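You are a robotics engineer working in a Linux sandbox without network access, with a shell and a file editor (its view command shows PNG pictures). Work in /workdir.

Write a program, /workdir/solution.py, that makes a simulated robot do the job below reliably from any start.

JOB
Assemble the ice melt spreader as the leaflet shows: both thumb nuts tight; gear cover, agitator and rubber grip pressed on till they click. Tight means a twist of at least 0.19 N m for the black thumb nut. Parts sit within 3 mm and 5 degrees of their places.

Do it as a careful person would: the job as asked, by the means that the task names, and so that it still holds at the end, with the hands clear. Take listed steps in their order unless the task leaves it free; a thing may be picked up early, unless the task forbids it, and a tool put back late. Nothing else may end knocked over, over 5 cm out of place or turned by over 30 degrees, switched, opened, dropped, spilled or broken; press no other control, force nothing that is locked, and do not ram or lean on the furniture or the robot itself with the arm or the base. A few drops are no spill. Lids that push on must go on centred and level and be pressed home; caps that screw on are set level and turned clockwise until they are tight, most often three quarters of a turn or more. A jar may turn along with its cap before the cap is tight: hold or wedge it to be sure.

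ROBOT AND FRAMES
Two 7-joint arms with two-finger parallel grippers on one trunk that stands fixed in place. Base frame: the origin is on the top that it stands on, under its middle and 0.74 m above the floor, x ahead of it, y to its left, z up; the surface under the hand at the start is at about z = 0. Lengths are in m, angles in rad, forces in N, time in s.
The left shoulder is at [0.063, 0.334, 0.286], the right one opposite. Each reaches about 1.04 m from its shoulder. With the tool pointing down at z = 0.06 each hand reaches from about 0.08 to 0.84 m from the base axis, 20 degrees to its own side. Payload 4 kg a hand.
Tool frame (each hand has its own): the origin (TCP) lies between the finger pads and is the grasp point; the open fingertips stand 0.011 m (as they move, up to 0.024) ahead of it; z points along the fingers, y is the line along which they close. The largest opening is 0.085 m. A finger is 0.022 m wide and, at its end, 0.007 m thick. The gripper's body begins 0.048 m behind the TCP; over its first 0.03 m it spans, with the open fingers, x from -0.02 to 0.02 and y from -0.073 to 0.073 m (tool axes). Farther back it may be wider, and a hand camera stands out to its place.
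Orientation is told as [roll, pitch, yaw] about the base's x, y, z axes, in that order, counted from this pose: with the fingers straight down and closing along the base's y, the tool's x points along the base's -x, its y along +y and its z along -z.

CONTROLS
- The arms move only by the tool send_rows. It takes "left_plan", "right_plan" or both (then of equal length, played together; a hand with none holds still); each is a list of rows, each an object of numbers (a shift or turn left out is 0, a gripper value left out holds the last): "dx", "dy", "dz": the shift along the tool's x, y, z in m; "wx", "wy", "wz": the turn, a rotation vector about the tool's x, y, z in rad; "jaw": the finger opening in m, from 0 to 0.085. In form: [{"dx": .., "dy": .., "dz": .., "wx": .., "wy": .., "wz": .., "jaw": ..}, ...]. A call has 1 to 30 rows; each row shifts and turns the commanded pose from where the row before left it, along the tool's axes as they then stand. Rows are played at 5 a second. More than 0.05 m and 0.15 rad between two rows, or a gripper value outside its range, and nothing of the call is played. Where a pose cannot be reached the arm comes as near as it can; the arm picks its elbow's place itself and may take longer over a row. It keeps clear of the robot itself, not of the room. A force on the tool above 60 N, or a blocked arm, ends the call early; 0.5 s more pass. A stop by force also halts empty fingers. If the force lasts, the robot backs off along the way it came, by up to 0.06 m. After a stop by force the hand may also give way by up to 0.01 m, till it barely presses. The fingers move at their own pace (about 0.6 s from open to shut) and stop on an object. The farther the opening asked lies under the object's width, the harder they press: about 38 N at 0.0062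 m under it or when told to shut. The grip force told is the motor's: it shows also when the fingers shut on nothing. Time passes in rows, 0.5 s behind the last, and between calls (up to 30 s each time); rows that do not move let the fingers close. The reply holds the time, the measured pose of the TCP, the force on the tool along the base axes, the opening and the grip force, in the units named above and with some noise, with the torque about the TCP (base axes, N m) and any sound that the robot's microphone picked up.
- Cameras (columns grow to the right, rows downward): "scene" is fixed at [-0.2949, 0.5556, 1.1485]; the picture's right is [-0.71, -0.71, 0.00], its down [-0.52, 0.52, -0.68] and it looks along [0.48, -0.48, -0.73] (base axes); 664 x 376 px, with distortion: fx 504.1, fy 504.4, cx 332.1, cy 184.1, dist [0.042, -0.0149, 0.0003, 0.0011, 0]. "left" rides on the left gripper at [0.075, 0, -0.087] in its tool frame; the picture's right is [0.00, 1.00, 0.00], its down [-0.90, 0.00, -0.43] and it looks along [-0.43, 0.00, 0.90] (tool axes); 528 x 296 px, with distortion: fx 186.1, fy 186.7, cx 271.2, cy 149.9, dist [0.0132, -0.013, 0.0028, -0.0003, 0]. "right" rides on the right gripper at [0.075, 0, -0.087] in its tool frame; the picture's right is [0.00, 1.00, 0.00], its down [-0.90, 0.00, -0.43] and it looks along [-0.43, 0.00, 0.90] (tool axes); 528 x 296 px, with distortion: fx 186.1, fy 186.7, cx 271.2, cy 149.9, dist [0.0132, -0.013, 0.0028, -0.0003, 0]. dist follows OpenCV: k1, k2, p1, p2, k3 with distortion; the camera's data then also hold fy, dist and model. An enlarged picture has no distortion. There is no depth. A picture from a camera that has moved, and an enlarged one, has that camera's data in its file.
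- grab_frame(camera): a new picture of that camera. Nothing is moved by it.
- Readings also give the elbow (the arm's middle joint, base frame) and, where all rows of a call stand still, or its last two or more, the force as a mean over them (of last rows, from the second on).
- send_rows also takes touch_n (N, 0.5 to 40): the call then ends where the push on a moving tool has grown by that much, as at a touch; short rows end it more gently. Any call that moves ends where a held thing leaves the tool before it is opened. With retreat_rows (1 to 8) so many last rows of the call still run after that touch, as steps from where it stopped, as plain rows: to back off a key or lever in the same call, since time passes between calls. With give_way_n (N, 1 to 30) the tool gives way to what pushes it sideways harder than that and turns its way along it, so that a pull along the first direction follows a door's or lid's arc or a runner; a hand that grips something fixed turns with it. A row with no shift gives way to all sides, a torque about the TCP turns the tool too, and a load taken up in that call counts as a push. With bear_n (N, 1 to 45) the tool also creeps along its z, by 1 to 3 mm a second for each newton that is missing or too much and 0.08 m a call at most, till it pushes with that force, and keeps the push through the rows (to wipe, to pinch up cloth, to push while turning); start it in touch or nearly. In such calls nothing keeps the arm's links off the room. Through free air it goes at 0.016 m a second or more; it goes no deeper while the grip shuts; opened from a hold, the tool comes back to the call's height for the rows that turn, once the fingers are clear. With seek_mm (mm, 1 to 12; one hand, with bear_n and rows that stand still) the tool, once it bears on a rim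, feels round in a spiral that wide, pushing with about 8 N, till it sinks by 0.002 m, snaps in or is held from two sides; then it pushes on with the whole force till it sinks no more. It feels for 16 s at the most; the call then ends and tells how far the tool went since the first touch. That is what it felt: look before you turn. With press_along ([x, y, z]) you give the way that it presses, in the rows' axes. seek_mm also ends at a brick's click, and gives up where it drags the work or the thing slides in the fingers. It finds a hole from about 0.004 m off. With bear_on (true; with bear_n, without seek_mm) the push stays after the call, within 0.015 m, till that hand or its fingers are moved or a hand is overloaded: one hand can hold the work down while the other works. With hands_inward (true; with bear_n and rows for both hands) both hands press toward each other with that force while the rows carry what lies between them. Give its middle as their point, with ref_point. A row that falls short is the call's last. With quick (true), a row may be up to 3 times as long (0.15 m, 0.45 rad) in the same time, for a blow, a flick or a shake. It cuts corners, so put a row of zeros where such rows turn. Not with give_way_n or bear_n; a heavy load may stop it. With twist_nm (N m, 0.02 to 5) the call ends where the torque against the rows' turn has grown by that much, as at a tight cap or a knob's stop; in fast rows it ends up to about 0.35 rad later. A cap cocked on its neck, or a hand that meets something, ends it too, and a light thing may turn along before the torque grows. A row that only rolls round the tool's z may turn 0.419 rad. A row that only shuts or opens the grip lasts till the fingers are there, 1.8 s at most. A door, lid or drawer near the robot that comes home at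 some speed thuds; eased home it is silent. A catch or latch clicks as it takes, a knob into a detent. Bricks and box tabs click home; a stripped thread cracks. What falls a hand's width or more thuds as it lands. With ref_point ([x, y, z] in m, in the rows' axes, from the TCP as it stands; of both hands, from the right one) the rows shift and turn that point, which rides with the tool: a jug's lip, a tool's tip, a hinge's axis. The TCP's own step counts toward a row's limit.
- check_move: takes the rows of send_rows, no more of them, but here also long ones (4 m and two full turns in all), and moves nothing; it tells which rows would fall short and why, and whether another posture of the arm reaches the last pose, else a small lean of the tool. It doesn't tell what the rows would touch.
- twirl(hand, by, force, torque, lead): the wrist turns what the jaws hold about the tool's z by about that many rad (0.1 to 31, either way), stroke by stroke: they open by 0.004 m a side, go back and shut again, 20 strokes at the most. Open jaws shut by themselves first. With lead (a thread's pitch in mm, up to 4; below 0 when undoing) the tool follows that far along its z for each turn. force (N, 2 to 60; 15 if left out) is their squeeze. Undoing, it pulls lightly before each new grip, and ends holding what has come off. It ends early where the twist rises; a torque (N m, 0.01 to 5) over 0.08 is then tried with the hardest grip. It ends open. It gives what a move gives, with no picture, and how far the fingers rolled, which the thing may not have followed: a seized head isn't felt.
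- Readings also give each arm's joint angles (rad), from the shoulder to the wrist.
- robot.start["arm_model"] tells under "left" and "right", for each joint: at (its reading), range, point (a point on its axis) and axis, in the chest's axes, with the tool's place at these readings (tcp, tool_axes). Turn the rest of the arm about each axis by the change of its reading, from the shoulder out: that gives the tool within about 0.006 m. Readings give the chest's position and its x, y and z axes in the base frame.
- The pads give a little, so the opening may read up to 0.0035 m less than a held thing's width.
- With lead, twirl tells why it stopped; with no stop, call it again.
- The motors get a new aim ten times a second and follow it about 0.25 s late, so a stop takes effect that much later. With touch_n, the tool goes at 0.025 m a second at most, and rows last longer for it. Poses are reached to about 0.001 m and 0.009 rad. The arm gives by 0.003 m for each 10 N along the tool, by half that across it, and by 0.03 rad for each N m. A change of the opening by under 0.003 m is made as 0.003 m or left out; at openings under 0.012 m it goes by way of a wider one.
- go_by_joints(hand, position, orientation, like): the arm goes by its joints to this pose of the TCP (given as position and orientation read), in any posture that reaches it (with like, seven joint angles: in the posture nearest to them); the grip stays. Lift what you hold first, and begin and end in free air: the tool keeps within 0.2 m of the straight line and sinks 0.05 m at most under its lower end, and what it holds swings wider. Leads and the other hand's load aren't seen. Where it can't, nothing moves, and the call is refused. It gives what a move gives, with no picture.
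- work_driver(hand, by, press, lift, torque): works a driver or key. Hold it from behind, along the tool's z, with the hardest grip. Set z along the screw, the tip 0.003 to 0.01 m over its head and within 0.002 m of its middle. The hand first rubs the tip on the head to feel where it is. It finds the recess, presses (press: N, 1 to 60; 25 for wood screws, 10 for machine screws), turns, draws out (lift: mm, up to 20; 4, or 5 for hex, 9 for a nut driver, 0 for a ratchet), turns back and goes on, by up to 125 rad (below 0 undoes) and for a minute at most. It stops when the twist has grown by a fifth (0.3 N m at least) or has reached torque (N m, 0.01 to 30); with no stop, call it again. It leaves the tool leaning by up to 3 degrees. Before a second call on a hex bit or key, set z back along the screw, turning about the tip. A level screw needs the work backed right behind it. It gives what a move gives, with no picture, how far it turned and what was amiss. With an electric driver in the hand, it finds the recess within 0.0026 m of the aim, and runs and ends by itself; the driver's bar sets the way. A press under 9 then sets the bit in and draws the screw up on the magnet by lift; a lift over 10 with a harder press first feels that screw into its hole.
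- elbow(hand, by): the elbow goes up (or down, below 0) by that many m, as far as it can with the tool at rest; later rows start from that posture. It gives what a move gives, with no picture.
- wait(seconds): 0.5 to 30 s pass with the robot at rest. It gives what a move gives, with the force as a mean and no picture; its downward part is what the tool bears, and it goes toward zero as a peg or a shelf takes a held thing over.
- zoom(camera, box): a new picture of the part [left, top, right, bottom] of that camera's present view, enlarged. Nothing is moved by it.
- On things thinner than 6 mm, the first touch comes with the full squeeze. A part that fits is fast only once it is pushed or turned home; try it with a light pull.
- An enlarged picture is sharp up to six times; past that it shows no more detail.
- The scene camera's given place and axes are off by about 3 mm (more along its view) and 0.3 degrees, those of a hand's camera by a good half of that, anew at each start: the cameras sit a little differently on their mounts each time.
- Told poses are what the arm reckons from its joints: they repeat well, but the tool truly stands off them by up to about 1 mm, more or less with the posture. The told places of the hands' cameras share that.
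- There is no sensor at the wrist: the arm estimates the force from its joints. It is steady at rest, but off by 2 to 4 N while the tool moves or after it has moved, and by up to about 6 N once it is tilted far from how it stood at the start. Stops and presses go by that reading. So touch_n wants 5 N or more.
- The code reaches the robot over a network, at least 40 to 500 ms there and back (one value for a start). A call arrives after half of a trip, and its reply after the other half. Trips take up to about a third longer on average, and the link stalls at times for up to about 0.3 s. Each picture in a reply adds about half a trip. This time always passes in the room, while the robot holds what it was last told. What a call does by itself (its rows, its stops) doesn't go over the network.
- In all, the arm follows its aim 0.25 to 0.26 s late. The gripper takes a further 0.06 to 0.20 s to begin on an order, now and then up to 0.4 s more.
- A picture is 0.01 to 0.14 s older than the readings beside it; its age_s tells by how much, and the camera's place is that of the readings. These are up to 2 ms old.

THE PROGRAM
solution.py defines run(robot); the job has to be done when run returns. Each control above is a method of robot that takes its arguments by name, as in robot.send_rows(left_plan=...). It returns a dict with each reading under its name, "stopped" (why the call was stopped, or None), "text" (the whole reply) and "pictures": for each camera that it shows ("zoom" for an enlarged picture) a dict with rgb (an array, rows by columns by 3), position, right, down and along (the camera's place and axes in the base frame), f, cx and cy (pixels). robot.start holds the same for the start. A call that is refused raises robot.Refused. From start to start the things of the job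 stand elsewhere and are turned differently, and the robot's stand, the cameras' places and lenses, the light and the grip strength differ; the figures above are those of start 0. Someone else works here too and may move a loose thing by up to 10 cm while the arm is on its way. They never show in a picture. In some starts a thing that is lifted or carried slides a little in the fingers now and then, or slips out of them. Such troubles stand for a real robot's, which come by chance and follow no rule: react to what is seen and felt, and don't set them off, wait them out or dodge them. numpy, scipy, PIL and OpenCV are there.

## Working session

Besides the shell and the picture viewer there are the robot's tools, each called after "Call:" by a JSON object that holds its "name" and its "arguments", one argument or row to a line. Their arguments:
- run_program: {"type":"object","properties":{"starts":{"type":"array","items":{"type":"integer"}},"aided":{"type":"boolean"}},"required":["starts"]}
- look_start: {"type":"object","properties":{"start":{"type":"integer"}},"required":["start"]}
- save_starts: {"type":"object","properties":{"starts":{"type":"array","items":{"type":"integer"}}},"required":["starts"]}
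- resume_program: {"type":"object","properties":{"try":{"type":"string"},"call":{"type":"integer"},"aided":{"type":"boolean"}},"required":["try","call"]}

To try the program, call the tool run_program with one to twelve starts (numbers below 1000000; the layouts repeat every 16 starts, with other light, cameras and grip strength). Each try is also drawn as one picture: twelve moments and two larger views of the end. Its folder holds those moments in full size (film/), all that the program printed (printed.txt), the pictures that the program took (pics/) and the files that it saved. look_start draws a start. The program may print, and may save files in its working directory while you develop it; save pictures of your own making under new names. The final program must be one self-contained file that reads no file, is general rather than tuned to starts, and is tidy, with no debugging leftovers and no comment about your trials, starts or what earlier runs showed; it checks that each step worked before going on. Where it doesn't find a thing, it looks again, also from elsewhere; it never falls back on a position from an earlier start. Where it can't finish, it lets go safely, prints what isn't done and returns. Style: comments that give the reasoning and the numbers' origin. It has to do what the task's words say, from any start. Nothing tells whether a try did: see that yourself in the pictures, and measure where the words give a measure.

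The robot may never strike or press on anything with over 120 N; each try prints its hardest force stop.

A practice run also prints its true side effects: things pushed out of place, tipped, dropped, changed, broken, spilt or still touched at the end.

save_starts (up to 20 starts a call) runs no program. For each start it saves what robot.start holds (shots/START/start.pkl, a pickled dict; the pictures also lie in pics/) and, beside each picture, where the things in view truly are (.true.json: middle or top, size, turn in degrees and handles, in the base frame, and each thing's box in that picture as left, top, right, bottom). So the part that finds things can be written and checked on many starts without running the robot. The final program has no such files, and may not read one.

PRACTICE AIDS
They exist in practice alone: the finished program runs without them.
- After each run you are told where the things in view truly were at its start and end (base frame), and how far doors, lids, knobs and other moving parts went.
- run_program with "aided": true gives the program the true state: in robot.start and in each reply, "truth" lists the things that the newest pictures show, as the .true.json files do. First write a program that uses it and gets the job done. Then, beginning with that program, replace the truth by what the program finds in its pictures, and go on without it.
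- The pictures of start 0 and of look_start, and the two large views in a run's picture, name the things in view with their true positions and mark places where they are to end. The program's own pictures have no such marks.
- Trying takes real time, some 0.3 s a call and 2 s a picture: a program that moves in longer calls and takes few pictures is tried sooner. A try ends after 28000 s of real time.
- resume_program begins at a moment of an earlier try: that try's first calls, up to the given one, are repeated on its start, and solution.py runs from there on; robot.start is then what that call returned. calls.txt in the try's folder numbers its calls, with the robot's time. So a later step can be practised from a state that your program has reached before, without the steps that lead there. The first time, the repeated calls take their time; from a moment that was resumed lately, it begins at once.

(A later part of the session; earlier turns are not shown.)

```bash
cd /workdir; sed -n 1,260p src/i_steps.py
```

```text
# ---------------------------------------------------------------- taking a part and putting it in

DITHER = [np.array([np.cos(2.4 * i), np.sin(2.4 * i), 0]) * 0.4 * MM * np.sqrt(max(i - 1, 0)) for i in range(11)]
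PITCH = 1.25 * MM   # the studs are M8
TIGHT = 0.23        # N m: the 0.19 asked for, and the noise in the mean of three readings


class Bench(Planner):
    """The assembling of the spreader."""

    def __init__(self, robot):
        super().__init__(robot)
        self.busy = self.hands[0]       # the hand that has worked last

    # -- measuring the assembly

    def fit_body(self, views, radius=5 * MM, without=None):
        """Finds the assembly anew in close views. The table's height is free, as each posture errs."""
        shape, others = self.assembly(without), [(without.shape, without.pose)] if without else []
        freedom = np.array([3 * MM, 3 * MM, 0.5 * MM, 0.002, 0.002, 0.03])
        level = upright(*self.body.pose[:2, 3], heading(self.body.pose))
        # It shows three quarters of its edges as a rule. With fewer, it may have been pushed farther.
        share, T = 0, level
        for radius, spins in ((radius, np.array([0, -1, 1]) * radius / 0.1), (30 * MM, np.arange(-8, 9) * 3 * DEG)):
            if share < 0.68:
                found = locate(views, shape, level, freedom, lambda T: T @ shift(z=0.06), radius, spins, others)
                share, T = found if found[0] > share + 0.05 else (share, T)
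        note('body', share, T, level, views, shape, others)  # DEV
        # Close pictures may show little more than the part in the hand, and then they prove nothing.
        latest, count = support(views[-2:], shape, T, others)
        if share < SURE or (count > 50 and latest < SURE):
            self.body.lose()
            raise Trouble('the spreader body is not where it was')
        self.set_body(T)

    def look_at_body(self, hand, point):
        """A picture of the whole assembly, and a closer one of the place around point."""
        outline = apply(self.body.pose, self.assembly().outline())
        return [hand.look(outline, 5 * MM), hand.look(point, 30 * MM)]

    def fit_spindle(self, views):
        """The spindle stands loose in its bushing, so its lean is measured for itself."""
        spindle = self.parts[0]
        others = [(self.assembly(spindle), self.body.pose)]
        pivot = self.body.pose @ shift(z=30 * MM)
        fits = []
        for x, y in grid(0.05, 0.025)[:, :2] if len(self.mounted()) < 3 else [(0, 0)]:
            guess = nudge(self.body.pose @ spindle.seat, (0, 0, 0, x, y, 0), pivot)
            T = refine(views, spindle.shape, guess, (0.2 * MM, 0.2 * MM, 0.3 * MM, 0.02, 0.02, 0), pivot, others)
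            fits.append((support(views, spindle.shape, T, others)[0], T))
        share, T = max(fits, key=lambda fit: fit[0])
        note('spindle', share, T, self.body.pose @ spindle.seat, views, spindle.shape, others, (0, 0, 0.117))  # DEV
        if share > SURE:
            spindle.pose, spindle.fitted = T, inv(self.body.pose) @ T

    # -- taking

    def fit_part(self, part, views, radius):
        spins = np.array([0, -1, 1]) * radius / 0.08 if part.period or isinstance(part, Grip) else (0.0,)
        others = self.around(part, part.centre())
        share, T = locate(views, part.shape, part.pose, part.freedom, part.fit_frame, radius, spins, others)
        note(part.name, share, T, part.pose, views, part.shape, others)  # DEV
        if support(views[-1:], part.shape, T, others)[0] < SURE:
            part.lose()
            raise Trouble(f'the {part.name} is not where it was')
        part.pose = T
        # Closer by, the fingers hide the ends by which a part differs from its look-alike.
        if radius > 10 * MM and part.fitted is None:
            part.pose = self.right_way_round(part, part.shape, views, T, others)
            if part.pose is not T:
                raise Trouble(f'the {part.name} lies the other way round')

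    def grip(self, hand, part, grasp):
        """Goes down on a part, looking at it from three heights, and shuts the fingers on it."""
        hand.travel(raised(part.pose @ grasp.pose, HOVER), [part.pose @ grasp.pose])
        views = []
        for height, radius in ((HOVER, 14 * MM), (0.035, 4 * MM), (0.0, 2 * MM)):
            if height == HOVER:
                hand.jaws(part.opening(grasp))
            elif height > 0:
                hand.reach(raised(part.pose @ grasp.pose, height))
            else:
                hand.reach(part.pose @ grasp.pose, step=4 * MM, within=0.8 * MM)
            views = views[-1:] + [hand.look(apply(part.pose, part.outline), radius + 4 * MM)]
            self.fit_part(part, views, radius)
        hand.jaws(max(grasp.width - 9 * MM, 0))
        say(f'width {hand.width / MM:.1f} of {grasp.width / MM:.1f}')  # DEV
        if not hand.jaw + 1.2 * MM < hand.width < grasp.width + 3 * MM:
            part.lose()
            raise Trouble(f'the {part.name} is not between the fingers')

    def take(self, hand, part, grasp):
        """Grips a part and finds how it sits in the fingers."""
        self.grip(hand, part, grasp)
        # The fingers bring what they grip to their middle, and it still stands as high as before.
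        hold = inv(hand.tool) @ part.pose
        part.pose = hand.tool @ shift(y=-(hold @ grasp.pose)[1, 3]) @ hold
        hand.held, hand.hold, hand.grasp, part.fitted = part, inv(hand.tool) @ part.pose, grasp, None
        views = [hand.look(apply(part.pose, part.outline), 5 * MM).bare()]
        T = refine(views, hand.held_shape(), part.pose, (1 * MM, 1 * MM, 0.1 * MM, 0.01, 0.01, 0.05), part.fit_frame(part.pose),
                   self.around(part, part.centre()))
        note('gripped', support(views, hand.held_shape(), T, self.around(part, part.centre()))[0], T, part.pose, views, hand.held_shape(), self.around(part, part.centre()), axes=hand.tool)  # DEV
        hand.hold = hand.first_hold = inv(hand.tool) @ T

    def lift(self, hand):
        hand.move(raised(hand.aim, 0.02), step=5 * MM)
        hand.move(raised(hand.aim, HOVER - 0.02))

    def fit_hold(self, hand, views=()):
        """Measures how the part sits in the fingers. One camera cannot tell a shift along its line of
        sight, so the fit keeps to the hold known so far unless the part has plainly slid or swung down."""
        part = hand.held
        hand.settle()
        known, shape = hand.tool @ hand.first_hold, hand.held_shape()
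        views = [view.bare() for view in (hand.look(apply(known, part.outline), 10 * MM), *views)]
        others = [(self.assembly(), self.body.pose)]
        pads = hand.tool @ shift(z=fingertip(hand.width) - 5 * MM)
        frame = shift(*pads[:3, 3])
        freedom = (0.3 * MM, 0.3 * MM, 1.5 * MM, 0.02, 0.02, 0.04)
        down = unit(pads[2, 1] * pads[:3, 1] - UP)
        swings = [nudge(known, (0, 0, 0, 0, angle, 0), pads) for angle in np.arange(-7, 8) * 3 * DEG]
        slid = sweep(views[:1], shape, swings, np.arange(-8, 22)[:, None] * MM * down, 1.5 * MM, others)
        fits = [refine(views, shape, T, freedom, frame, others) for _, T in [(0, known)] + slid]
        shares = [support(views, shape, T, others)[0] for T in fits]
        best = int(np.argmax(np.array(shares) + 0.1 * (np.arange(len(fits)) == 0)))
        note('hold' + ' SLID' * (best > 0), shares[best], fits[best], known, views, shape, others, axes=hand.tool)  # DEV
        if shares[best] < SURE:
            raise Askew(f'the {part.name} is askew in the fingers')
        part.pose, hand.hold = fits[best], inv(hand.tool) @ fits[best]
        if best > 0:
            hand.first_hold = hand.hold

    # -- putting in

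    def target(self, part, seat):
        """The point on the assembly that the part meets first."""
        return apply(self.body.pose, seat[:3, 3] + part.guides[0] * UP + 24 * MM * UP * (part.name == 'gear cover'))

    def viewpoint(self, hand, part, seat):
        """A pose near the one over the seat from which the camera sees past the part in the hand."""
        over = raised(self.body.pose @ seat @ inv(hand.hold), self.over_seat(part, seat))
        spot = self.target(part, seat)
        ring = spot + grid(12 * MM, 4 * MM)
        toward = unit((spot - hand.camera(over, hand.width).eye) * (1, 1, 0))
        across = np.cross(UP, toward)
        options = []
        for ahead, side, up in itertools.product((0, 0.02, 0.04, 0.06, 0.08), (0, -0.03, 0.03), (0.005, 0.03, 0.06)):
            T = shift(*(ahead * toward + side * across + up * UP)) @ over
            seen = hand.camera(T, hand.width, hand.load()).clear(ring).mean()
            options.append((0.3 * (1 - seen) + ahead + 1.5 * abs(side) + up, T))
        for _, T in sorted(options, key=lambda option: option[0]):
            q = hand.arm.solve(T, 0.15)
            if q is not None and hand.clearance(q, hand.width, load=(part, hand.hold)) > 4 * MM:
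                return T
        raise Trouble(f'there is no room to look at the place of the {part.name}')

    def bring(self, hand, part, seat):
        """Carries the part to a little above its first guide, measuring both on the way."""
        hand.travel(self.viewpoint(hand, part, seat), [self.body.pose @ seat @ inv(hand.hold)])
        self.fit_hold(hand)
        if not part.usable(hand.hold):
            raise Askew(f'the {part.name} has slid in the fingers')
        views = self.look_at_body(hand, self.target(part, seat))
        self.fit_body(views, 12 * MM)
        if part.on_spindle:
            self.fit_spindle(views)
        hand.reach(raised(self.body.pose @ seat @ inv(hand.hold), self.over_seat(part, seat)))
        if self.over_seat(part, seat) > part.guides[0] + 0.03:
            hand.reach(raised(self.body.pose @ seat @ inv(hand.hold), part.guides[0] + 0.02))
        views += self.look_at_body(hand, self.target(part, seat))
        self.fit_body(views, 2 * MM)
        if part.on_spindle:
            self.fit_spindle(views)

    def sight(self, hand):
        """Measures the assembly and the part in the same pictures, so that the camera's errors drop out."""
        part = hand.held
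        hand.settle()
        views = [hand.look(apply(self.body.pose, self.assembly().outline()), 5 * MM),
                 hand.look(apply(part.pose, part.outline), 20 * MM)]
        self.fit_body(views, 2 * MM)
        self.fit_hold(hand, views)

    def height(self, hand, seat):
        """How far the part in the hand is above its seat."""
        return hand.held.pose[2, 3] - (self.body.pose @ seat)[2, 3]

    def lower(self, hand, depth, force=6, step=1.5 * MM):
        """Goes down by depth or till the part touches. Tells whether it touched."""
        return bool(hand.move(raised(hand.aim, -depth), step=step, touch_n=force)['stopped'])

    def goal(self, part, seat, guide):
        """The part's pose where it meets this guide; the first may be the top of the leaning spindle."""
        T = raised(self.body.pose @ seat, guide)
        if part.on_spindle and guide == part.guides[0]:
            T[:2, 3] = apply(self.parts[0].pose, (0, 0, 117 * MM))[:2]
        return T

    def show(self, hand, part, seat, guide, label):  # DEV
        G = self.goal(part, seat, guide); B = self.body.pose[:3, :3]  # DEV
        say(f'{label} h {self.height(hand, seat) / MM:.1f} off {f1(((part.pose - G)[:3, 3] @ B)[:2])} rot {f1(rotvec(part.pose @ inv(G)) @ B, 1 / DEG)}')  # DEV

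    def pass_guide(self, hand, part, seat, guide):
        """Brings the part past a guide. Where it lands on it, it is lifted and tried a little aside."""
        # The spindle's chamfer finds a hole from 1.5 mm off, so the tries may lie farther apart there.
        spread = 2.5 if part.on_spindle and guide == part.guides[0] else 1
        for attempt, aside in enumerate(DITHER):
            goal = shift(*spread * aside) @ self.goal(part, seat, guide)
            hand.reach(raised(goal, 2.5 * MM) @ inv(hand.hold), step=3 * MM, point=hand.hold[:3, 3], within=0.4 * MM)
            touched = self.lower(hand, 2.5 * MM + min(4.5 * MM, guide), force=6 + 2 * (attempt > 1), step=0.8 * MM)
            self.show(hand, part, seat, guide, f'  {guide / MM:.0f} ' + ('touch' if touched else 'free'))  # DEV
            # A nut does not slip over its stud: its thread starts at the very top.
            if isinstance(part, Nut) or self.height(hand, seat) < guide - 2.5 * MM:
                return
            if attempt % 3 == 0:
                self.sight(hand)
                self.show(hand, part, seat, guide, '  seen')  # DEV
        part.lead = 0.0     # it may be the wrong way round after all
        raise Trouble(f'the {part.name} does not go on')

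    def hook_on(self, hand, cover, seat):
        """The cover's skirt has 0.3 mm of play on the gearbox, less than the arm can aim. So it is tipped
        by 3 degrees, its low corner is hooked over the gearbox's and drawn against it, which lines the two
        up, and then it is swung level."""
        for side in (-1, 1) * 3:
            out = unit(np.array([-1.0, side, 0]))       # the crank's gear keeps the spindle from leaning to +x
            tip = turn(*np.cross(UP, out) * 3 * DEG)
            start, *moves = (raised(self.body.pose @ seat, height * MM) @ shift(*out * aside * MM) @ T @ inv(hand.hold)
                             for height, aside, T in ((11, 1.7, tip), (5.2, 1.7, tip), (5.2, -1, tip), (1.5, -1, np.eye(4))))
            hand.reach(start, step=3 * MM, point=hand.hold[:3, 3], within=0.5 * MM, force=18)
            for T in moves:
                hand.move(T, step=0.6 * MM, still=1, touch_n=16)
            self.show(hand, cover, seat, 6 * MM, '  hooked')  # DEV
            if cover.clicked or self.height(hand, seat) < 4.4 * MM:
                return
            hand.move(raised(hand.aim, 7 * MM), step=2 * MM)
            self.sight(hand)
        raise Trouble(f'the {cover.name} does not go on')

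    def put_in(self, hand, part, seat):
        """Threads the part over its guides."""
        self.bring(hand, part, seat)
        for guide in part.guides:
            if self.height(hand, seat) > guide + 0.03:
                self.lower(hand, self.height(hand, seat) - guide - 8 * MM, step=3 * MM)
                self.sight(hand)
                self.show(hand, part, seat, guide, '  seen')  # DEV
            if isinstance(part, Cover) and guide == part.guides[1]:
                self.hook_on(hand, part, seat)
            else:
                self.pass_guide(hand, part, seat, guide)

    def put_home(self, hand, part, seat):
        """Brings the part down onto its seat, presses or screws it fast, and lets go.
        Gives the height above the seat at which it was felt to stop."""
        if self.height(hand, seat) > 0.025:
            hand.move(raised(self.body.pose @ seat, 15 * MM) @ inv(hand.hold), step=3 * MM, touch_n=6)
        if not isinstance(part, Nut):
```

```bash
cd /workdir; sed -n 261,510p src/i_steps.py
```

```text
            self.lower(hand, self.height(hand, seat) + 5 * MM)
            self.show(hand, part, seat, 0, 'seat')  # DEV
        for force in (20, 34) if part.clicks else ():
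            if not part.clicked:
                self.lower(hand, self.height(hand, seat) + 0.014, force)
                hand.move(hand.tool, still=1)
                self.show(hand, part, seat, 0, f"pressed {force} {part.clicked}")  # DEV
        felt = self.height(hand, seat)
        hand.held, part.fitted = None, inv(self.body.pose) @ part.pose
        if isinstance(part, Nut):
            self.screw_down(hand, part)
        else:
            hand.jaws(hand.width + 7 * MM)
        hand.move(raised(hand.aim, 0.01), step=5 * MM)
        hand.move(raised(hand.aim, 0.05))
        return felt

    def measure(self, hand, part, seat):
        """Finds a part that has been let go at or somewhat above its seat. Gives its offset from that."""
        views = self.look_at_body(hand, part.centre())
        self.fit_body(views, without=part)
        others, goal = [(self.assembly(part), self.body.pose)], self.body.pose @ seat
        spins = [spun(goal, angle, goal[:3, 3]) for angle in np.arange(-3, 4) * 4 * DEG * part.stands]
        guesses = sweep(views, part.shape, spins, np.arange(0, part.guides[0] + 3 * MM, MM)[:, None] * UP, 1.5 * MM, others, 2)
        fits = [refine(views, part.shape, T, (0.7 * MM, 0.7 * MM, 2 * MM, 0.03, 0.03, 0.1), part.fit_frame(T), others)
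                for _, T in [(0, goal)] + guesses]
        share, T = max(((support(views, part.shape, T, others)[0] + 0.03 * (T is fits[0]), T) for T in fits), key=FIRST)
        note('check', share, T, goal, views, part.shape, others, axes=self.body.pose)  # DEV
        if share < SURE:
            part.fitted = None
            part.lose()
            raise Trouble(f'the {part.name} is not at its place')
        part.pose, part.fitted = T, inv(self.body.pose) @ T
        return (T - goal)[:3, 3], rotvec(T @ inv(goal))

    # -- the thumb nuts

    def screw_down(self, hand, nut):
        """Runs the nut down its stud, some six turns, and tightens it."""
        first = heading(hand.aim @ DOWN) + nut.swing
        for _ in range(8):
            # One short stroke at a time keeps the elbow and the camera within the room that was planned for.
            for _ in range(6):
                stroke = wrap(heading(hand.aim @ DOWN) - first) + 2 * nut.swing
                # With this light squeeze the fingers slip on a seated nut before they could turn the body along.
                stopped = hand.call('twirl', hand=hand.name, by=stroke, force=12, torque=0.08, lead=PITCH / MM)['stopped']
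                hand.aim = hand.tool
                hand.jaws(nut.width + 14 * MM)
                hand.move(hand.aim @ turn(z=wrap(heading(hand.aim @ DOWN) - first)))
                if stopped:
                    break
            height = self.measure(hand, nut, nut.seat)[0][2]
            say(f"twirled {str(stopped)[:40]} h {height / MM:.1f} q {f1(hand.q, 1, 2)}")  # DEV
            if height > nut.guides[0] + 2 * MM:
                raise Trouble(f'the {nut.name} has not caught its thread')
            axis = raised(self.body.pose @ nut.seat, max(height, 0))[:3, 3]
            hand.reach(upright(*axis[:2], first, axis[2]) @ pinch(0, nut.width, nut.tips + 1), within=0.6 * MM)
            if height < (4 * MM if stopped else 0.5 * MM) and self.tighten(hand, nut):
                return
        raise Trouble(f'the {nut.name} does not get tight')

    def tighten(self, hand, nut):
        """Turns the nut on with the hardest grip, and tells whether the twist has reached TIGHT.

        Under a slow twist the body creeps round on the table, whereas it stands up to brisk strokes of
        0.4 N m, the more so as the hand bears down on it by 3 mm. The twist is read at rest after each
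        stroke, as it is too noisy while the arm moves; by then it has eased, so the reading errs low."""

        def stroke():
            hand.move(hand.aim @ turn(z=0.099))
            return hand.twist

        idle, twists = np.mean([stroke() for _ in range(6)]), []
        hand.jaws(0)
        if hand.width < nut.width - 5 * MM:
            raise Trouble(f'the {nut.name} is not between the fingers')
        hand.move(raised(hand.aim, -3 * MM), step=1.5 * MM)
        # Weak fingers slip and bite again on each of the nut's 12 lobes; 16 strokes pass three of those.
        while len(twists) < 16 and np.sum(twists[-3:]) < 3 * TIGHT:
            twists.append(stroke() - idle)
        stroke()        # one more, for good measure
        say(f'grip {hand.reply[hand.name + "_finger_force"]:.0f} idle {idle:.2f} twists', f1(twists, 1, 2), f'Fz {hand.force[2]:.0f}')  # DEV
        hand.move(raised(hand.aim, 3 * MM), step=1.5 * MM)
        hand.jaws(nut.width + 14 * MM)
        hand.move(hand.aim @ turn(z=-0.099 * len(twists)))
        return np.sum(twists[-3:]) >= 3 * TIGHT or np.mean(sorted(twists)[-6:]) >= TIGHT

    # -- the whole job

    def set_down(self, hand, T):
        """Puts the part in the hand down on the table at the pose T."""
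        part = hand.held
        hand.travel(raised(T @ inv(hand.hold), HOVER), [T @ inv(hand.hold)])
        with contextlib.suppress(Askew):
            self.fit_hold(hand)
        hand.reach(raised(T @ inv(hand.hold), 15 * MM))
        self.lower(hand, 30 * MM)
        part.pose, hand.held = part.lying(part.pose), None
        hand.jaws(hand.width + 16 * MM)
        hand.move(raised(hand.aim, HOVER))

    def put_aside(self, hand):
        """Frees a hand of its part, on whatever free spot it reaches."""
        self.passages.clear()
        lying = hand.held.lying(hand.held.pose)
        # If the part has slid up or swung, the fingertips reach the table first, and it is let go just above.
        for height in (0, 6 * MM, 12 * MM):
            grasp = hand.grasp._replace(pose=inv(lying) @ raised(lying, height) @ inv(hand.hold))
            for options in filter(None, self.put_downs(hand.held, [(0, hand, grasp)])):
                return self.set_down(hand, raised(options[0][-1], height))
        raise Trouble(f'there is no room to put the {hand.held.name} down')

    def push_body(self, hand, grasp, T):
        self.grip(hand, self.body, grasp)
        hand.move(T @ inv(self.body.pose) @ hand.aim, step=4 * MM, touch_n=20)
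        self.set_body(hand.tool @ inv(grasp.pose))
        hand.jaws(self.body.opening(grasp))
        self.lift(hand)
        self.fit_body(self.look_at_body(hand, self.body.centre()), 12 * MM)

    def fetch(self, part):
        """Takes a part up with the hand and the grasp that put it in best."""
        self.passages.clear()
        cost, hand, grasp = self.plan(part, part.pose)
        # Setting a part down and taking it anew is worth it where the hand would lean far.
        detour = cost > AWKWARD and not part.is_on() and (self.detour(part, EASY) or self.detour(part, min(cost - 1, 9)))
        if detour:
            self.busy, grasp, T = detour
            say(f'== {part.name}: detour by {self.busy.name}, tilt {np.degrees(lean(part.pose @ grasp.pose @ DOWN)):.0f} cost {cost:.1f} to {f1(T[:2, 3], n=0)}')  # DEV
            self.take(self.busy, part, grasp)
            self.lift(self.busy)
            self.set_down(self.busy, T)
            self.passages.clear()
            cost, hand, grasp = self.plan(part, part.pose)
        if hand is None:
            raise Trouble(f'no hand can bring the {part.name} to its place')
        say(f'== {part.name}: {hand.name}, tilt {np.degrees(lean(part.pose @ grasp.pose @ DOWN)):.0f} cost {cost:.1f}')  # DEV
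        self.busy = hand
        self.take(hand, part, grasp)

    def install(self, part):
        """One attempt at a part, from wherever it is: on the table, in a hand, or not quite in its place."""
        self.find([self.body, part])
        push = None if self.mounted() or self.busy.held or self.body.pushed else self.better_stand()
        if push:
            self.busy = push[0]
            self.push_body(*push)
            self.body.pushed = True
        was_on = part.is_on()
        if not self.busy.held:
            self.fetch(part)
        hand = self.busy
        cost, seat = self.best_seat(hand, part, hand.grasp)
        if was_on:
            seat = min(part.seats(), key=lambda seat: norm(rotvec(inv(self.body.pose @ seat) @ part.pose)))
            angle = rotvec(self.body.pose @ seat @ inv(part.pose))[2] if part.period else 0
            hand.move(spun(hand.aim, angle, part.pose[:3, 3]), touch_n=8)
        elif cost == np.inf:
            raise Askew(f'the {part.name} cannot be put in as it is held')
        else:
            self.lift(hand)
            self.put_in(hand, part, seat)
        felt = self.put_home(hand, part, seat)
        offset, turned = self.measure(hand, part, seat)
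        say(f'checked {f1(offset)} rot {f1(turned, 1 / DEG)}')  # DEV
        if part.clicks and not part.clicked:
            raise Trouble(f'the {part.name} has not clicked')
        # Touch tells the height to 2 mm and a look from above to 3 mm, whereas a part that has caught
        # on something stands at least 6 mm too high.
        low = part.clicked or (min(felt, offset[2]) < 3 * MM and offset[2] < 6 * MM)
        if not low or norm(offset[:2]) > 2.5 * MM:
            raise Trouble(f'the {part.name} is not home')
        if part.period and abs(turned[2]) > (4 if was_on else 2.8) * DEG:
            raise Trouble(f'the {part.name} is turned')
        part.fitted = seat
        if part is self.parts[0]:
            part.set_shape(spindle_shape(teeth=False))
        hand.jaws(WIDE)

    def rise(self, hand):
        """Takes a hand straight up out of its work, letting go of all but a part that it carries."""
        hand.settle()
        hand.aim = hand.tool
        if hand.held and hand.held.clicked:
            hand.held.fitted, hand.held = inv(self.body.pose) @ hand.held.pose, None
        if not hand.held:
            hand.jaws(hand.width + 8 * MM)
        for _ in range(8):
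            if hand.clearance(hand.q, hand.width, load=hand.held and (hand.held, hand.hold)) > 0.04 and hand.tool[2, 3] > 0.2:
                break
            if hand.arm.solve(raised(hand.aim, 0.04), 0.05) is not None:
                hand.move(raised(hand.aim, 0.04), step=0.01)
        if not hand.held:
            hand.jaws(WIDE)

    def fit(self, part):
        """Gets a part into its place; after each mishap it goes on from what is then seen."""
        trouble = None
        for attempt in range(9):
            try:
                if trouble:
                    self.rise(self.busy)
                    self.mishaps[self.busy, part] += 0.4 + self.mishaps[self.busy, part]
                    if self.busy.held and (isinstance(trouble, Askew) or attempt % 2 == 0):
                        self.put_aside(self.busy)
                return self.install(part)
            except Trouble as found:
                trouble = found
                print(f'Mishap: {trouble}.')
                log('MISHAP', trouble, traceback.format_exc())  # DEV
        raise trouble

    def withdraw(self):
        """Leaves the hands empty and clear of the work."""
        hand = self.busy
        with contextlib.suppress(Trouble):
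            self.rise(hand)
            if hand.held:
                self.put_aside(hand)
        with contextlib.suppress(Trouble):
            if hand.held:
                self.lower(hand, hand.tool[2, 3], step=5 * MM)
                hand.held = None
            self.rise(hand)


def run(robot):
    bench = Bench(robot)
    STATE['bench'] = bench; load_truth(robot)  # DEV
    left = list(bench.parts)
    try:
        bench.find_leaflet()
        bench.search(bench.missing(), apply(bench.leaflet.pose, (-0.35, 0, 0)))
        while left:
            bench.fit(left[0])
            left.pop(0)
    except Trouble as trouble:
        print(f'Given up, as {trouble}. Not fitted: {", ".join(part.name for part in left)}.')
    else:
        print('The spreader is assembled.')
    bench.withdraw()
```

```bash
cd /workdir; cat /tmp/f.py; echo ------; cat /tmp/f2.py; echo ------; cat dev/hooks.py; echo -----; cat dev/tail6.py; echo ----; cat dev/tail10.py
```

```text
exec(open('/workdir/dev/show.py').read().split("if __name__")[0])
import time
def resting(self, polar, roll=0):
    T = turn(y=polar * DEG) @ turn(z=roll * DEG)
    return raised(T, -apply(T, np.vstack(self.shape.solids()))[:, 2].min())
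def tumbles(self):
    return [resting(self, polar, roll) for polar in range(0, 181, 15)
            for roll in np.linspace(0, self.period / DEG, max(1, int(round(self.period / DEG * np.sin(polar * DEG) / 15))), endpoint=False)]
parts={p.name:p for p in part_list()}
ims=[]
for d,ns in ((2,range(1,9)),(9,range(1,7)),(11,range(1,8))):
  for n in ns:
    N=load_note(f'/workdir/runs/035_start{d}',n); v=N['views'][0]; part=parts[N['label'][5:]]
    t0=time.time()
    # stand-in for the patch: the picture's middle
    pts=v.on_level(np.array([(x,y) for x in range(10,520,30) for y in range(10,290,30)],float),0)
    m=colour_masks(v,pts)[part.colour]
    P=patches(m); P=[p for p in P if cv2.contourArea(p)>300]
    if not P: print(d,n,'no patch'); continue
    p=min(P,key=lambda p:norm(centroid(p)-v.size/2))
    G=[]
    for rest in tumbles(part):
        for a in np.linspace(0,2*np.pi,24,endpoint=False) if lean(rest)>0.1 or part.period else [0]:
            T=turn(z=a)@rest; mid=apply(T,part.mark).mean(0); spot=v.on_level(centroid(p),mid[2])[0]; T=shift(*spot-mid)@T
            o=hull(v.project(apply(T,part.mark))); T=shift(*spot-v.on_level(centroid(o),mid[2])[0])@T
            o=o+np.float32(centroid(p)-centroid(o)); c=cv2.intersectConvexConvex(o,p)[0]
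            G.append((c/(cv2.contourArea(p)+cv2.contourArea(o)-c),T))
    G.sort(key=FIRST,reverse=True); best=G[0][0]; n0=len(G)
    if best>0.65 and part.mark is part.outline: G=[g for g in G if g[0]>best-0.2]
    t1=time.time()
    r=5*MM+part.radius*(1-best)*(part.mark is part.outline); st=max(r/6,2.5*MM)
    F=sweep([v],part.shape,[T for _,T in G],grid(r,st),st,(),30)
    t2=time.time()
    fr=(4*MM,4*MM,4*MM,0.12,0.12,0.12)
    R=[refine([v],part.shape,T,fr,part.fit_frame(T),(),6*MM) for _,T in F]
    E=[evidence([v],part.shape,T) for T in R]; i=int(np.argmax(E)); T=R[i]
    T=refine([v],part.shape,T,fr,part.fit_frame(T),(),2*MM)
    s=support([v],part.shape,T)
    print(d,n,part.name,'ov %.2f n %d/%d rank %d share %.2f cnt %d lean %.0f low %.0f'%(best,len(G),n0,i,s[0],s[1],lean(T)/DEG,apply(T,np.vstack(part.shape.solids()))[:,2].min()/MM),'t %.1f %.1f %.1f'%(t1-t0,t2-t1,time.time()-t2),flush=True)
    ims.append(draw(v,[(part.shape,T)],(),0.55,label=f'{d}/{n}'))
sheet(ims,5)
------
exec(open('/workdir/dev/show.py').read().split("if __name__")[0])
import time
def resting(self, polar, roll=0):
    T = turn(y=polar * DEG) @ turn(z=roll * DEG)
    return raised(T, -apply(T, np.vstack(self.shape.solids()))[:, 2].min())
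def tumbles(self):
    return [resting(self, polar, roll) for polar in range(0, 181, 15)
            for roll in np.linspace(0, self.period / DEG, max(1, int(round(self.period / DEG * np.sin(polar * DEG) / 15))), endpoint=False)]
parts={p.name:p for p in part_list()}
def sp(kind):
    s = Shape(2.0).tube(3.95, 19, 114).tube(3.95, 0, 10).ring(3.9, 19.2).ring(3.9, 0)
    s.tube(3.95, 114, 117, top=2.8, wall=False).ring(4, 114).ring(2.8, 117)
    if kind==0: return s.tube(12.2,10,19).ring(11.8,10).ring(11.8,19)
    s.tube(11.5, 10, 19, wall=False)
    for a in np.arange(12) * np.pi / 6:
        for z in (10,19):
            corners = apply(turn(z=a), [(9.9, -1.6, z), (12.6, -0.75, z), (12.6, 0.75, z), (9.9, 1.6, z)])
            for start, end in zip(corners, corners[1:]): s.line(start, end)
        for y in (-0.75,0.75): s.line(*apply(turn(z=a),[(12.6,y,10.5),(12.6,y,18.5)]))
    return s
parts['gear spindle'].set_shape(sp(int(sys.argv[1]))); parts['gear spindle'].mark=parts['gear spindle'].outline
ims=[]
for d,ns in ((2,[8]),(9,[6]),(11,[7])):
  for n in ns:
    N=load_note(f'/workdir/runs/035_start{d}',n); v=N['views'][0]; part=parts[N['label'][5:]]
    t0=time.time()
    # stand-in for the patch: the picture's middle
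    pts=v.on_level(np.array([(x,y) for x in range(10,520,30) for y in range(10,290,30)],float),0)
    m=colour_masks(v,pts)[part.colour]
    P=patches(m); P=[p for p in P if cv2.contourArea(p)>300]
    if not P: print(d,n,'no patch'); continue
    p=min(P,key=lambda p:norm(centroid(p)-v.size/2))
    G=[]
    for rest in tumbles(part):
        for a in np.linspace(0,2*np.pi,24,endpoint=False) if lean(rest)>0.1 or part.period else [0]:
            T=turn(z=a)@rest; mid=apply(T,part.mark).mean(0); spot=v.on_level(centroid(p),mid[2])[0]; T=shift(*spot-mid)@T
            o=hull(v.project(apply(T,part.mark))); T=shift(*spot-v.on_level(centroid(o),mid[2])[0])@T
            o=o+np.float32(centroid(p)-centroid(o)); c=cv2.intersectConvexConvex(o,p)[0]
            G.append((c/(cv2.contourArea(p)+cv2.contourArea(o)-c),T))
    G.sort(key=FIRST,reverse=True); best=G[0][0]; n0=len(G)
    if part.mark is part.outline: G=G[:600]
    t1=time.time()
    r=8*MM+part.radius*(1-best)*(part.mark is part.outline); st=2.5*MM
    F=sweep([v],part.shape,[T for _,T in G],grid(r,st),st,(),30)
    t2=time.time()
    fr=(4*MM,4*MM,4*MM,0.12,0.12,0.12)
    R=[refine([v],part.shape,T,fr,part.fit_frame(T),(),6*MM) for _,T in F]
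    E=[evidence([v],part.shape,T) for T in R]; i=int(np.argmax(E)); T=R[i]
    T=refine([v],part.shape,T,fr,part.fit_frame(T),(),2*MM)
    s=support([v],part.shape,T)
    print(d,n,part.name,'ov %.2f n %d/%d rank %d share %.2f cnt %d lean %.0f low %.0f'%(best,len(G),n0,i,s[0],s[1],lean(T)/DEG,apply(T,np.vstack(part.shape.solids()))[:,2].min()/MM),'t %.1f %.1f %.1f'%(t1-t0,t2-t1,time.time()-t2),flush=True)
    ims.append(draw(v,[(part.shape,T)],(),0.9,label=f'{d}/{n}'))
sheet(ims,3,f'/tmp/s{sys.argv[1]}.png')
------


import pickle, os, time, traceback
LOG = open('log.txt', 'w')
STATE = dict(calls=0, pics=0, truth={}, notes=0)
def say(*a):
    print(*a, file=LOG, flush=True)
def log(*a):
    print(*a, file=LOG, flush=True)
def f1(v, k=1/MM, n=1):
    return ' '.join(('%.' + str(n) + 'f') % (x * k) for x in np.ravel(v))
def trace(hand, control, arguments, reply):
    STATE['calls'] += 1; snapshot()
    if (control in ('zoom', 'grab_frame') or control == 'wait' and arguments['seconds'] == 0.5) and len(reply.get('heard', '')) == 0: return
    if control in ('zoom', 'grab_frame'): return print(f"  [{STATE['calls']}] picture heard {reply['heard']}", file=LOG, flush=True)
    opts = {k: (np.round(v, 2).tolist() if isinstance(v, list) else v) for k, v in arguments.items() if not k.endswith('_plan') and k not in ('position', 'orientation', 'like', 'hand')}
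    extra = {k: v for k, v in reply.items() if not k.startswith(('left_', 'right_', 'chest', 'left joints', 'right joints', 'stopped')) and k not in ('t', 'text', 'pictures', 'truth', 'stopped')}
    print(f"  [{STATE['calls']}] t{reply['t']:.0f} {hand.name[0]} {control} {opts or ''} p {f1(hand.tool[:3,3])} F {f1(hand.force,1,0)} Tz {reply[hand.name+'_torque'][2]:.2f} w {hand.width/MM:.1f} {str(reply['stopped'] or '').split('; the commanded')[0].replace('the force on the tool changed by as much as was asked', 'TOUCH')} {extra or ''}", file=LOG, flush=True)
def keep(view, picture):
    STATE['pics'] += 1
    view.number = STATE['pics']
def note(label, share, T, before, views, shape, others, point=(0, 0, 0), axes=np.eye(4)):
    STATE['notes'] += 1
    d = (apply(T, point) - apply(before, point)) @ axes[:3, :3]; r = rotvec(T @ inv(before)) @ axes[:3, :3]
    print(f"n{STATE['notes']} {label} s{share:.2f} d {f1(d)} r {f1(r, 1/DEG)}", file=LOG, flush=True)
    vs = [dict(rgb=cv2.imencode('.png', v.rgb)[1], pose=v.pose, f=v.f, centre=v.centre, screens=[(pack(s), t) for s, t in v.screens]) for v in views]
    pickle.dump(dict(label=label, T=T, before=before, views=vs, shape=pack(shape), others=[(pack(s), t) for s, t in others], axes=axes), open(f"n{STATE['notes']}.pkl", 'wb'))
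def pack(s):
    if isinstance(s, Group): return [(pack(m), T) for m, T, _ in s.members]
    return {k: v for k, v in s.__dict__.items() if 'tags' not in k}
def truth_pose(t):
    x, y, z = t['centre']; yaw = t['yaw'] * DEG; n = t['name']
    if n == 'spreader body': return upright(x, y, yaw) @ shift(.026)
    if n == 'gear cover': return upright(x, y, yaw) @ shift(-.0075)
    if n == 'gear spindle': return upright(x, y, yaw, .005)
    if n == 'rubber grip': return upright(x, y, yaw, .0145) @ turn(y=90 * DEG) @ shift(0, 0, -.045)
    if n == 'gear crank': return upright(x, y, yaw, z) @ turn(y=(90 - t['tilt']) * DEG) @ shift(-.0115, 0, -.046)
    if n == 'spreader leaflet': return upright(x, y, yaw + 90 * DEG)
    return upright(x, y, yaw)
def seed(bench, truth):
    truth = list(truth)
    for thing in bench.room.things:
        for t in truth:
            if t['name'] == thing.name and thing.pose is None:
                thing.pose = truth_pose(t); thing.lost = False; truth.remove(t); break
    L = bench.leaflet.pose
    if L is not None:
        bench.room.wall = L @ shift(.12)
def load_truth(robot):
    """the layouts repeat, so the saved starts tell where things are"""
    import json, glob
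    n = int(STATE.get('layout', -1))
    if 'truth' in robot.start: STATE['truth0'] = list(robot.start['truth'])
    else: return
    body = [t for t in STATE['truth0'] if t['name'] == 'spreader leaflet'][0]
    for f in glob.glob('/workdir/shots/*/pics/*.true.json'):
        ts = json.load(open(f))['things']
        if any(t['name'] == body['name'] and t['centre'] == body['centre'] for t in ts): STATE['truth0'] += ts
def against(thing, T):
    """error against the start truth, if there is any"""
    ts = [t for t in STATE.get('truth0', []) if t['name'] == thing.name]
    if not ts: return f1(thing.centre(T), n=0) + ' yaw %.0f' % (heading(T) / DEG)
    G = min(map(truth_pose, ts), key=lambda G: norm(thing.centre(G) - thing.centre(T)))
    r = rotvec(T @ inv(G)); p = getattr(thing, 'period', 2 * np.pi)
    a = wrap(r[2], p) if p else (np.arccos(np.clip(T[:3, 2] @ G[:3, 2], -1, 1)))
    return 'err ' + f1(thing.centre(T) - thing.centre(G), n=0) + ' yaw %.0f' % (a / DEG)
def stuck(h, wanted):
    load = h.held and (h.held, h.hold)
    say('STUCK start %.1f goal %.1f' % tuple(h.clearance(q, h.width, load=load) / MM for q in (h.q, wanted[0])), 'spots', len(h.other.retreats([q for q in wanted if q is not None])), f1(h.q, 1, 2), '|', f1(wanted[0], 1, 2), '|', f1(h.other.q, 1, 2))
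def snapshot():
    b = STATE.get('bench')
    if b is None: return
    if 'states' not in STATE:
        STATE['states'] = open('states.pkl', 'wb'); pickle.dump({k: v for k, v in b.robot.start.items()}, STATE['states'])
    s = dict(call=STATE['calls'], wall=b.room.wall, things=[(t.pose, getattr(t, 'fitted', None), t.margin) for t in b.room.things],
             hands=[(h.mount, h.held and b.parts.index(h.held), h.hold) for h in b.hands],
             more=dict(busy=b.hands.index(b.busy), pushed=b.body.pushed, lost=[getattr(t, 'lost', None) for t in b.room.things], clicked=[p.clicked for p in b.parts],
                       hands=[(h.first_hold, h.grasp and tuple(h.grasp), h.jaw) for h in b.hands]))
    pickle.dump(s, STATE['states']); STATE['states'].flush()
class Shim:
    def __init__(self, robot, start): self._r, self.start = robot, start
    def __getattr__(self, k): return getattr(self._r, k)
def restore(robot, run, call=None):
    if call is None:    # the last call that had ended by now
        import re
        call = max(int(m[1]) for m in re.finditer(r'\[(\d+)\] t(\d+) ', open(f'/workdir/runs/{run}/log.txt').read()) if int(m[2]) <= round(robot.start['t']))
    f = open(f'/workdir/runs/{run}/states.pkl', 'rb'); start = pickle.load(f); last = None
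    while True:
        try: s = pickle.load(f)
        except EOFError: break
        last = s
        if s['call'] > call: break
    b = Bench(Shim(robot, start)); b.room.wall = last['wall']
    for t, (T, fitted, margin) in zip(b.room.things, last['things']):
        t.pose, t.margin, t.lost = T, margin, T is None
        if isinstance(t, Part): t.fitted = fitted
    r = robot.wait(seconds=0.5)
    for h, (mount, held, hold) in zip(b.hands, last['hands']):
        h.note(r); h.calibrated = True; h.mount, h.held, h.hold, h.aim, h.jaw = mount, None if held is None else b.parts[held], hold, h.tool, h.width
        if h.held: h.first_hold, h.grasp, h.jaw, b.busy = hold, Grasp(inv(hold), h.held.width, 0, True), max(h.width - 0.009, 0), h; h.note(r)
    m = last.get('more')
    if m:
        b.busy, b.body.pushed = b.hands[m['busy']], m['pushed']
        for t, lost in zip(b.room.things, m['lost']): t.lost = lost
        for p, c in zip(b.parts, m['clicked']): p.clicked = c
        for h, (fh, g, jaw) in zip(b.hands, m['hands']): h.first_hold, h.grasp, h.jaw = fh, g and Grasp(*g), jaw
    else:
        for p in b.parts: p.clicked = p.clicks and p.fitted is not None
    if b.parts[1].fitted is not None: b.parts[0].set_shape(spindle_shape(teeth=False))
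    STATE['calls'] = call + 1; STATE['bench'] = b
    return b
def aim_camera(hand, point, azimuth, elevation, distance, roll=0.0):
    """tool pose whose camera looks at point"""
    d = -np.array([np.cos(azimuth) * np.cos(elevation), np.sin(azimuth) * np.cos(elevation), np.sin(elevation)])
    out = []
    for up in (1, -1):
        x = unit(np.cross(d, UP)) * up; y = np.cross(d, x)
        C = pose(np.c_[x, y, d], np.array(point) - d * distance) @ turn(x=roll)
        out.append(C @ inv(hand.mount))
    return out
def side_views(b, hand, point, azimuths, elevation, distance, border, shape, T, label='side'):
    views = []
    for a in azimuths:
        for G in [G for r in (0, 0.3, -0.3) for G in aim_camera(hand, point, a * DEG, elevation * DEG, distance, r)]:
            q = hand.arm.solve(G, 0.15)
            if q is None or hand.clearance(q, hand.width) < 0.015: continue
            try: hand.travel(G)
            except Trouble as e: continue
            views.append(hand.look(point, border)); break
    note(label, 0, T, T, views, shape, ())
    say(label, len(views), 'views')
def brief(r):
    return {k: v for k, v in r.items() if not k.startswith(('left_', 'right_', 'chest')) and k not in ('text', 'pictures', 'truth')}
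def dropped(hand, part, reply):
    b = STATE.get('bench')
    say('DROPPED', part.name, 'at', f1(part.centre(), n=0), 'from body', f1(apply(inv(b.body.pose), part.centre()), n=0), [f.name for f in traceback.extract_stack()[-7:-2]])
    for c in ('scene', hand.name):
        hand.robot.wait(seconds=1); STATE['calls'] += 2
        for t in hand.robot.grab_frame(camera=c).get('truth', []):
            if t['name'] == part.name: say('  LANDED', c, f1(t['centre'], n=0), 'tilt', t.get('tilt'), 'yaw', t['yaw'])
-----

def run(robot):
    b = Bench(robot); STATE['bench'] = b; load_truth(robot); seed(b, STATE['truth0'])
    rng = np.random.default_rng(int(abs(b.body.pose[0, 3]) * 1e4))
    def truth(hand, part):
        r = robot.grab_frame(camera=hand.name); ts = [t for t in r['truth'] if t['name'] == part.name]
        r = robot.grab_frame(camera='scene'); ts += [t for t in r['truth'] if t['name'] == part.name]
        return min(ts, key=lambda t: norm(np.array(t['centre'])[:2] - part.centre()[:2]), default=None)
    for part in b.parts[::-1]:
        for k in range(4 if part.stands and part is not b.parts[0] else 1):
            b.passages.clear()
            takes = [(g.cost * rng.random() + rng.random() + b.take_cost(h, part, part.pose, g), h, g) for g in part.grasps() for h in b.hands if g.cost < 2.2]
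            c, hand, g = min(takes, key=FIRST)
            if c == np.inf: break
            try:
                T = part.pose @ g.pose
                hand.travel(raised(T, HOVER), [T]); hand.jaws(g.opening); hand.move(T, step=0.02); hand.jaws(max(g.width - 9 * MM, 0))
                H = rng.uniform(0.09, 0.24); a = rng.uniform(0, 6.3); d = np.array([np.cos(a), np.sin(a), 0]) * 0.03
                hand.move(shift(*-d) @ raised(T, H))
                D = inv(hand.aim)[:3, :3] @ d / 2
                rows = [dict(dx=D[0], dy=D[1], dz=D[2]) for i in range(5)]; rows[0]['jaw'] = hand.width + 3 * MM
                hand.call('send_rows', **{hand.name + '_plan': rows}); hand.aim = hand.tool
                hand.jaws(WIDE); hand.call('wait', seconds=2)
                t = truth(hand, part)
                say('DROP', part.name, 'H %.0f tilt %.0f' % (H / MM, lean(T @ DOWN) / DEG), t and ('-> tilt %s z %.0f moved %.0f' % (t.get('tilt'), t['centre'][2] / MM, norm(np.array(t['centre'])[:2] - part.centre()[:2]) / MM)))
                if t is None: break
                if t.get('tilt', 0) > 3 or abs(t['centre'][2] - part.centre()[2]) > 0.003:
                    v = hand.look(np.array(t['centre']), 0.07); note('drop ' + part.name, 0, np.eye(4), np.eye(4), [v], Shape(), []); part.pose = None; break
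                part.pose = truth_pose(t)
            except Trouble as e:
                say('trouble', e); break
----


def run(robot):
    b = restore(robot, '063_start316')
    h = b.hands[0]
    h.held = None
    def show(tag):
        e = np.array(h.reply['left_elbow']); print(tag, f1(h.q, 1, 2), '| elbow', f1(e, n=0), 'room', f1([h.clearance(h.q, h.width, [b.parts[6], b.parts[4], b.body])], n=0), 'wall', f1(apply(inv(b.room.wall), e), n=0))
    show('start')
    for by in (0.7, 0.7, 1.5, 1.5, 2.2):
        r = h.call('twirl', hand='left', by=by, force=12, torque=0.08, lead=1.25); h.aim = h.tool
        show(f"by {by} rolled {r['fingers rolled']:.2f} {r['stopped']}")
    h.jaws(0.039)
    h.move(h.aim @ turn(z=-h.q[6] * h.arm.signs[6])); show('centred')
    for a in (1, -1, -1, 1):
        h.move(h.aim @ turn(z=a)); show(f'rows {a}')
```

```bash
cd /workdir; cat dev/ed.py; cat dev/show.py; cat dev/off.py; cat dev/t7.py; ls bak; ls runs | tail -8; grep -h -A2 DROPPED runs/0[3-6]*/log.txt | grep -v '^--' | cut -c1-170 | head -50
```

```text
def sub(f,a,b,n=1):
    f=f if '/' in f else [g for g in __import__('glob').glob('/workdir/src/'+f+'_*.py')][0]
    s=open(f).read(); assert s.count(a)>=1,(f,a); open(f,'w').write(s.replace(a,b) if n==0 else s.replace(a,b,n))
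def between_marks(f,a,b,new):
    f=f if '/' in f else [g for g in __import__('glob').glob('/workdir/src/'+f+'_*.py')][0]
    s=open(f).read(); i=s.index(a); j=s.index(b,i) if b else len(s); open(f,'w').write(s[:i]+new+s[j:])
# show.py rundir cols scale n1[:view] n2 ... : draws the fits noted in a run
import pickle,glob,sys,os
for _f in sorted(glob.glob('/workdir/src/[a-y]_*.py')): exec(compile(open(_f).read(),_f,'exec'))
def unpack(p):
    if isinstance(p,list): return Group([(unpack(m),T) for m,T in p])
    s=Shape(); s.__dict__.update(p); s.tags=[None]*len(s.points); return s
def load_note(d,n):
    N=pickle.load(open(f'{d}/n{n}.pkl','rb')); V=[]
    for v in N['views']:
        T=v['pose']; pic=dict(right=T[:3,0],down=T[:3,1],along=T[:3,2],position=T[:3,3],rgb=cv2.imdecode(v['rgb'],1),f=v['f'],cx=v['centre'][0]+.5,cy=v['centre'][1]+.5)
        V.append(View(pic,T,[(unpack(s),t) for s,t in v['screens']]))
    N['views']=V; N['shape']=unpack(N['shape']); N['others']=[(unpack(s),t) for s,t in N['others']]
    return N
def draw(v,items,others=(),k=1,g=0.7,label=''):
    im=cv2.resize((255*(v.rgb[:,:,::-1]/255.)**g).astype(np.uint8),(int(528*k),int(296*k)),interpolation=cv2.INTER_CUBIC if k>=1 else cv2.INTER_AREA)
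    kk=k*528/v.size[0]
    for sh,T in items:
        p,px,n=v.edges(sh,T,others)
        if len(p)==0: continue
        off,st=v.nearest_edges(px,n,2.5)
        for q,o,s in zip(px,off,st):
            good=s>EDGE_FLOOR and abs(o)<max(1,0.5*MM/v.pixel(T[:3,3]))
            cv2.circle(im,tuple(np.round(((q+0.5)*kk-0.5)*16).astype(int)),int(16*0.55*k**0.5),(0,255,0) if good else (0,0,255),-1,cv2.LINE_AA,4)
    cv2.putText(im,label,(3,12),0,0.42,(0,255,255),1)
    return im
def sheet(ims,cols,out='/tmp/a.png'):
    ims=list(ims)
    while len(ims)%cols: ims.append(ims[0]*0)
    cv2.imwrite(out,np.vstack([np.hstack(ims[i:i+cols]) for i in range(0,len(ims),cols)]))
def rundir(a):
    return a if '/' in a else sorted(glob.glob('/workdir/runs/*_start'+a))[-1]
if __name__=='__main__' and len(sys.argv)>4:
    d=rundir(sys.argv[1]); ims=[]
    for a in sys.argv[4:]:
        n,_,i=a.partition(':'); N=load_note(d,n)
        for v in ([N['views'][int(i)]] if i else N['views']):
            ims.append(draw(v,[] if os.environ.get('RAW') else [(N['shape'],N['T'])],N['others'],float(sys.argv[3]),label=f"n{n} {N['label']}"))
    sheet(ims,int(sys.argv[2]))
# offline: planning on the saved starts
import pickle,glob,sys,os,json,time
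os.chdir('/tmp')
for _f in sorted(glob.glob('/workdir/src/[a-y]_*.py'))+['/workdir/dev/hooks.py']: exec(compile(open(_f).read(),_f,'exec'))
class Fake:
    Refused=KeyError
    def __init__(s,n): s.start=pickle.load(open(f'/workdir/shots/{n}/start.pkl','rb'))
def truths(n):
    out=[]
    for c in ('scene','left','right'):
        for t in json.load(open(f'/workdir/shots/{n}/pics/000_{c}.true.json'))['things']:
            if not any(u['name']==t['name'] and u['centre']==t['centre'] for u in out): out.append(t)
    extra={4:[dict(name='agitator',centre=[0.045,-0.157,0.009],yaw=-93.0)]}.get(n,[])
    m=96+n+16*(n<4)
    for c in ('scene','left','right') if n<16 else []:
        for t in json.load(open(f'/workdir/shots/{m}/pics/000_{c}.true.json'))['things']+extra:
            if not any(u['name']==t['name'] and norm(np.array(u['centre'])-t['centre'])<0.01 for u in out): out.append(t)
    return out
def bench_at(n):
    b=Bench(Fake(n)); seed(b,truths(n)); return b
class Sim(Fake):
    """kinematic stand-in: moves succeed, pictures are not taken"""
    def attach(s,b):
        s.b=b; s.state={h.name:dict(q=h.q.copy(),T=h.tool.copy(),w=.085) for h in b.hands}; s.t=0; s.n=0; s.worst=(1,'')
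    def reply(s,stopped=None):
        r=dict(t=s.t,stopped=stopped); s.n+=1
        for n,st in s.state.items():
            r.update({n+'_position':st['T'][:3,3],n+'_orientation':Rotation.from_matrix((st['T']@DOWN)[:3,:3]).as_euler('xyz'),n+'_joint angles':st['q'],n+'_width':st['w'],n+'_ft_force':[0,0,0],n+'_torque':[0,0,0]})
        return r
    def wait(s,seconds): return s.reply()
    def twirl(s,**k): return dict(s.reply(),text='',**{'fingers rolled':3})
    def go_by_joints(s,hand,position,orientation,like):
        st=s.state[hand]; st['q']=np.array(like); st['T']=pose(Rotation.from_euler('xyz',orientation).as_matrix(),position)@DOWN
        return s.reply()
    def send_rows(s,**k):
        h=[h for h in s.b.hands if h.name+'_plan' in k][0]; st=s.state[h.name]
        for row in k[h.name+'_plan']:
            T=st['T']@shift(*[row.get(a,0) for a in ('dx','dy','dz')])@turn(*[row.get(a,0) for a in ('wx','wy','wz')])
            q=h.arm.solve(T,0.0)
            if q is None or np.abs(q-st['q']).max()>1.2: return s.reply()
            st['q'],st['T']=q,T
            if 'jaw' in row: st['w']=row['jaw']+(0.009 if row['jaw']<st['w']-0.015 and T[2,3]<0.11 and h.jaw<0.062 and s.b.__dict__.get('closing') else 0)
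        return s.reply()
def sim_at(n):
    r=Sim(n); b=Bench(r); seed(b,truths(n)); r.attach(b); return b
exec(open('/workdir/dev/off.py').read())
for n in map(int, sys.argv[1:]):
    t=time.time(); b=bench_at(n)
    c=b.hardest(b.body.pose,9); p=b.better_stand()
    print(n,'hardest %.1f'%c, 'push' if p else '', '%.1f'%b.hardest(p[2],9) if p else '', '%.0fs'%(time.time()-t), flush=True)
src_2114
src_ctx9
src_helper
src_pre_tumble
063_start317
063_start318
063_start319
063_start320
063_start321
063_start322
063_start323
064_start316
DROPPED gear cover at 177 338 108 from body -4 -175 108 ['fit', 'install', 'fetch', 'lift', 'move']
  LANDED scene 184 312 18 tilt 0 yaw 84.0
  LANDED right 184 312 18 tilt 0 yaw 84.0
DROPPED gear cover at 383 84 124 from body -250 39 125 ['install', 'put_in', 'bring', 'travel', 'follow']
  LANDED scene 409 218 20 tilt 167 yaw -149.0
  LANDED right 409 218 20 tilt 167 yaw -149.0
DROPPED black thumb nut at 402 189 147 from body 42 -110 147 ['install', 'put_in', 'bring', 'travel', 'follow']
  LANDED scene 354 102 8 tilt 0 yaw -63.0
  LANDED scene 468 116 8 tilt 0 yaw -20.0
DROPPED hopper deck at 425 -109 193 from body 1 -13 193 ['install', 'put_in', 'bring', 'travel', 'follow']
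  LANDED scene 542 -160 9 tilt 0 yaw 18.0
  LANDED right 542 -160 9 tilt 0 yaw 18.0
DROPPED gear crank at 347 -351 122 from body -54 -283 122 ['install', 'put_in', 'bring', 'travel', 'follow']
  LANDED scene 345 -356 25 tilt 21 yaw -142.0
  LANDED right 345 -356 25 tilt 21 yaw -142.0
DROPPED hopper deck at 410 190 102 from body -366 -111 102 ['install', 'put_in', 'bring', 'travel', 'follow']
  LANDED scene 408 191 9 tilt 0 yaw 66.0
  LANDED right 408 191 9 tilt 0 yaw 66.0
DROPPED lump sieve at 420 -164 259 from body -9 -178 258 ['install', 'put_in', 'bring', 'travel', 'follow']
  LANDED scene 430 -165 12 tilt 0 yaw -54.0
  LANDED right 430 -165 12 tilt 0 yaw -54.0
DROPPED gear crank at 561 120 114 from body 290 406 114 ['run', 'fit', 'install', 'lift', 'move']
  LANDED scene 542 162 13 tilt 97 yaw 37.0
  LANDED right 542 162 13 tilt 97 yaw 37.0
DROPPED hopper at 573 -443 131 from body 164 -331 130 ['run', 'fit', 'install', 'lift', 'move']
  LANDED scene 518 -383 48 tilt 61 yaw -100.0
  LANDED right 518 -383 48 tilt 61 yaw -100.0
```

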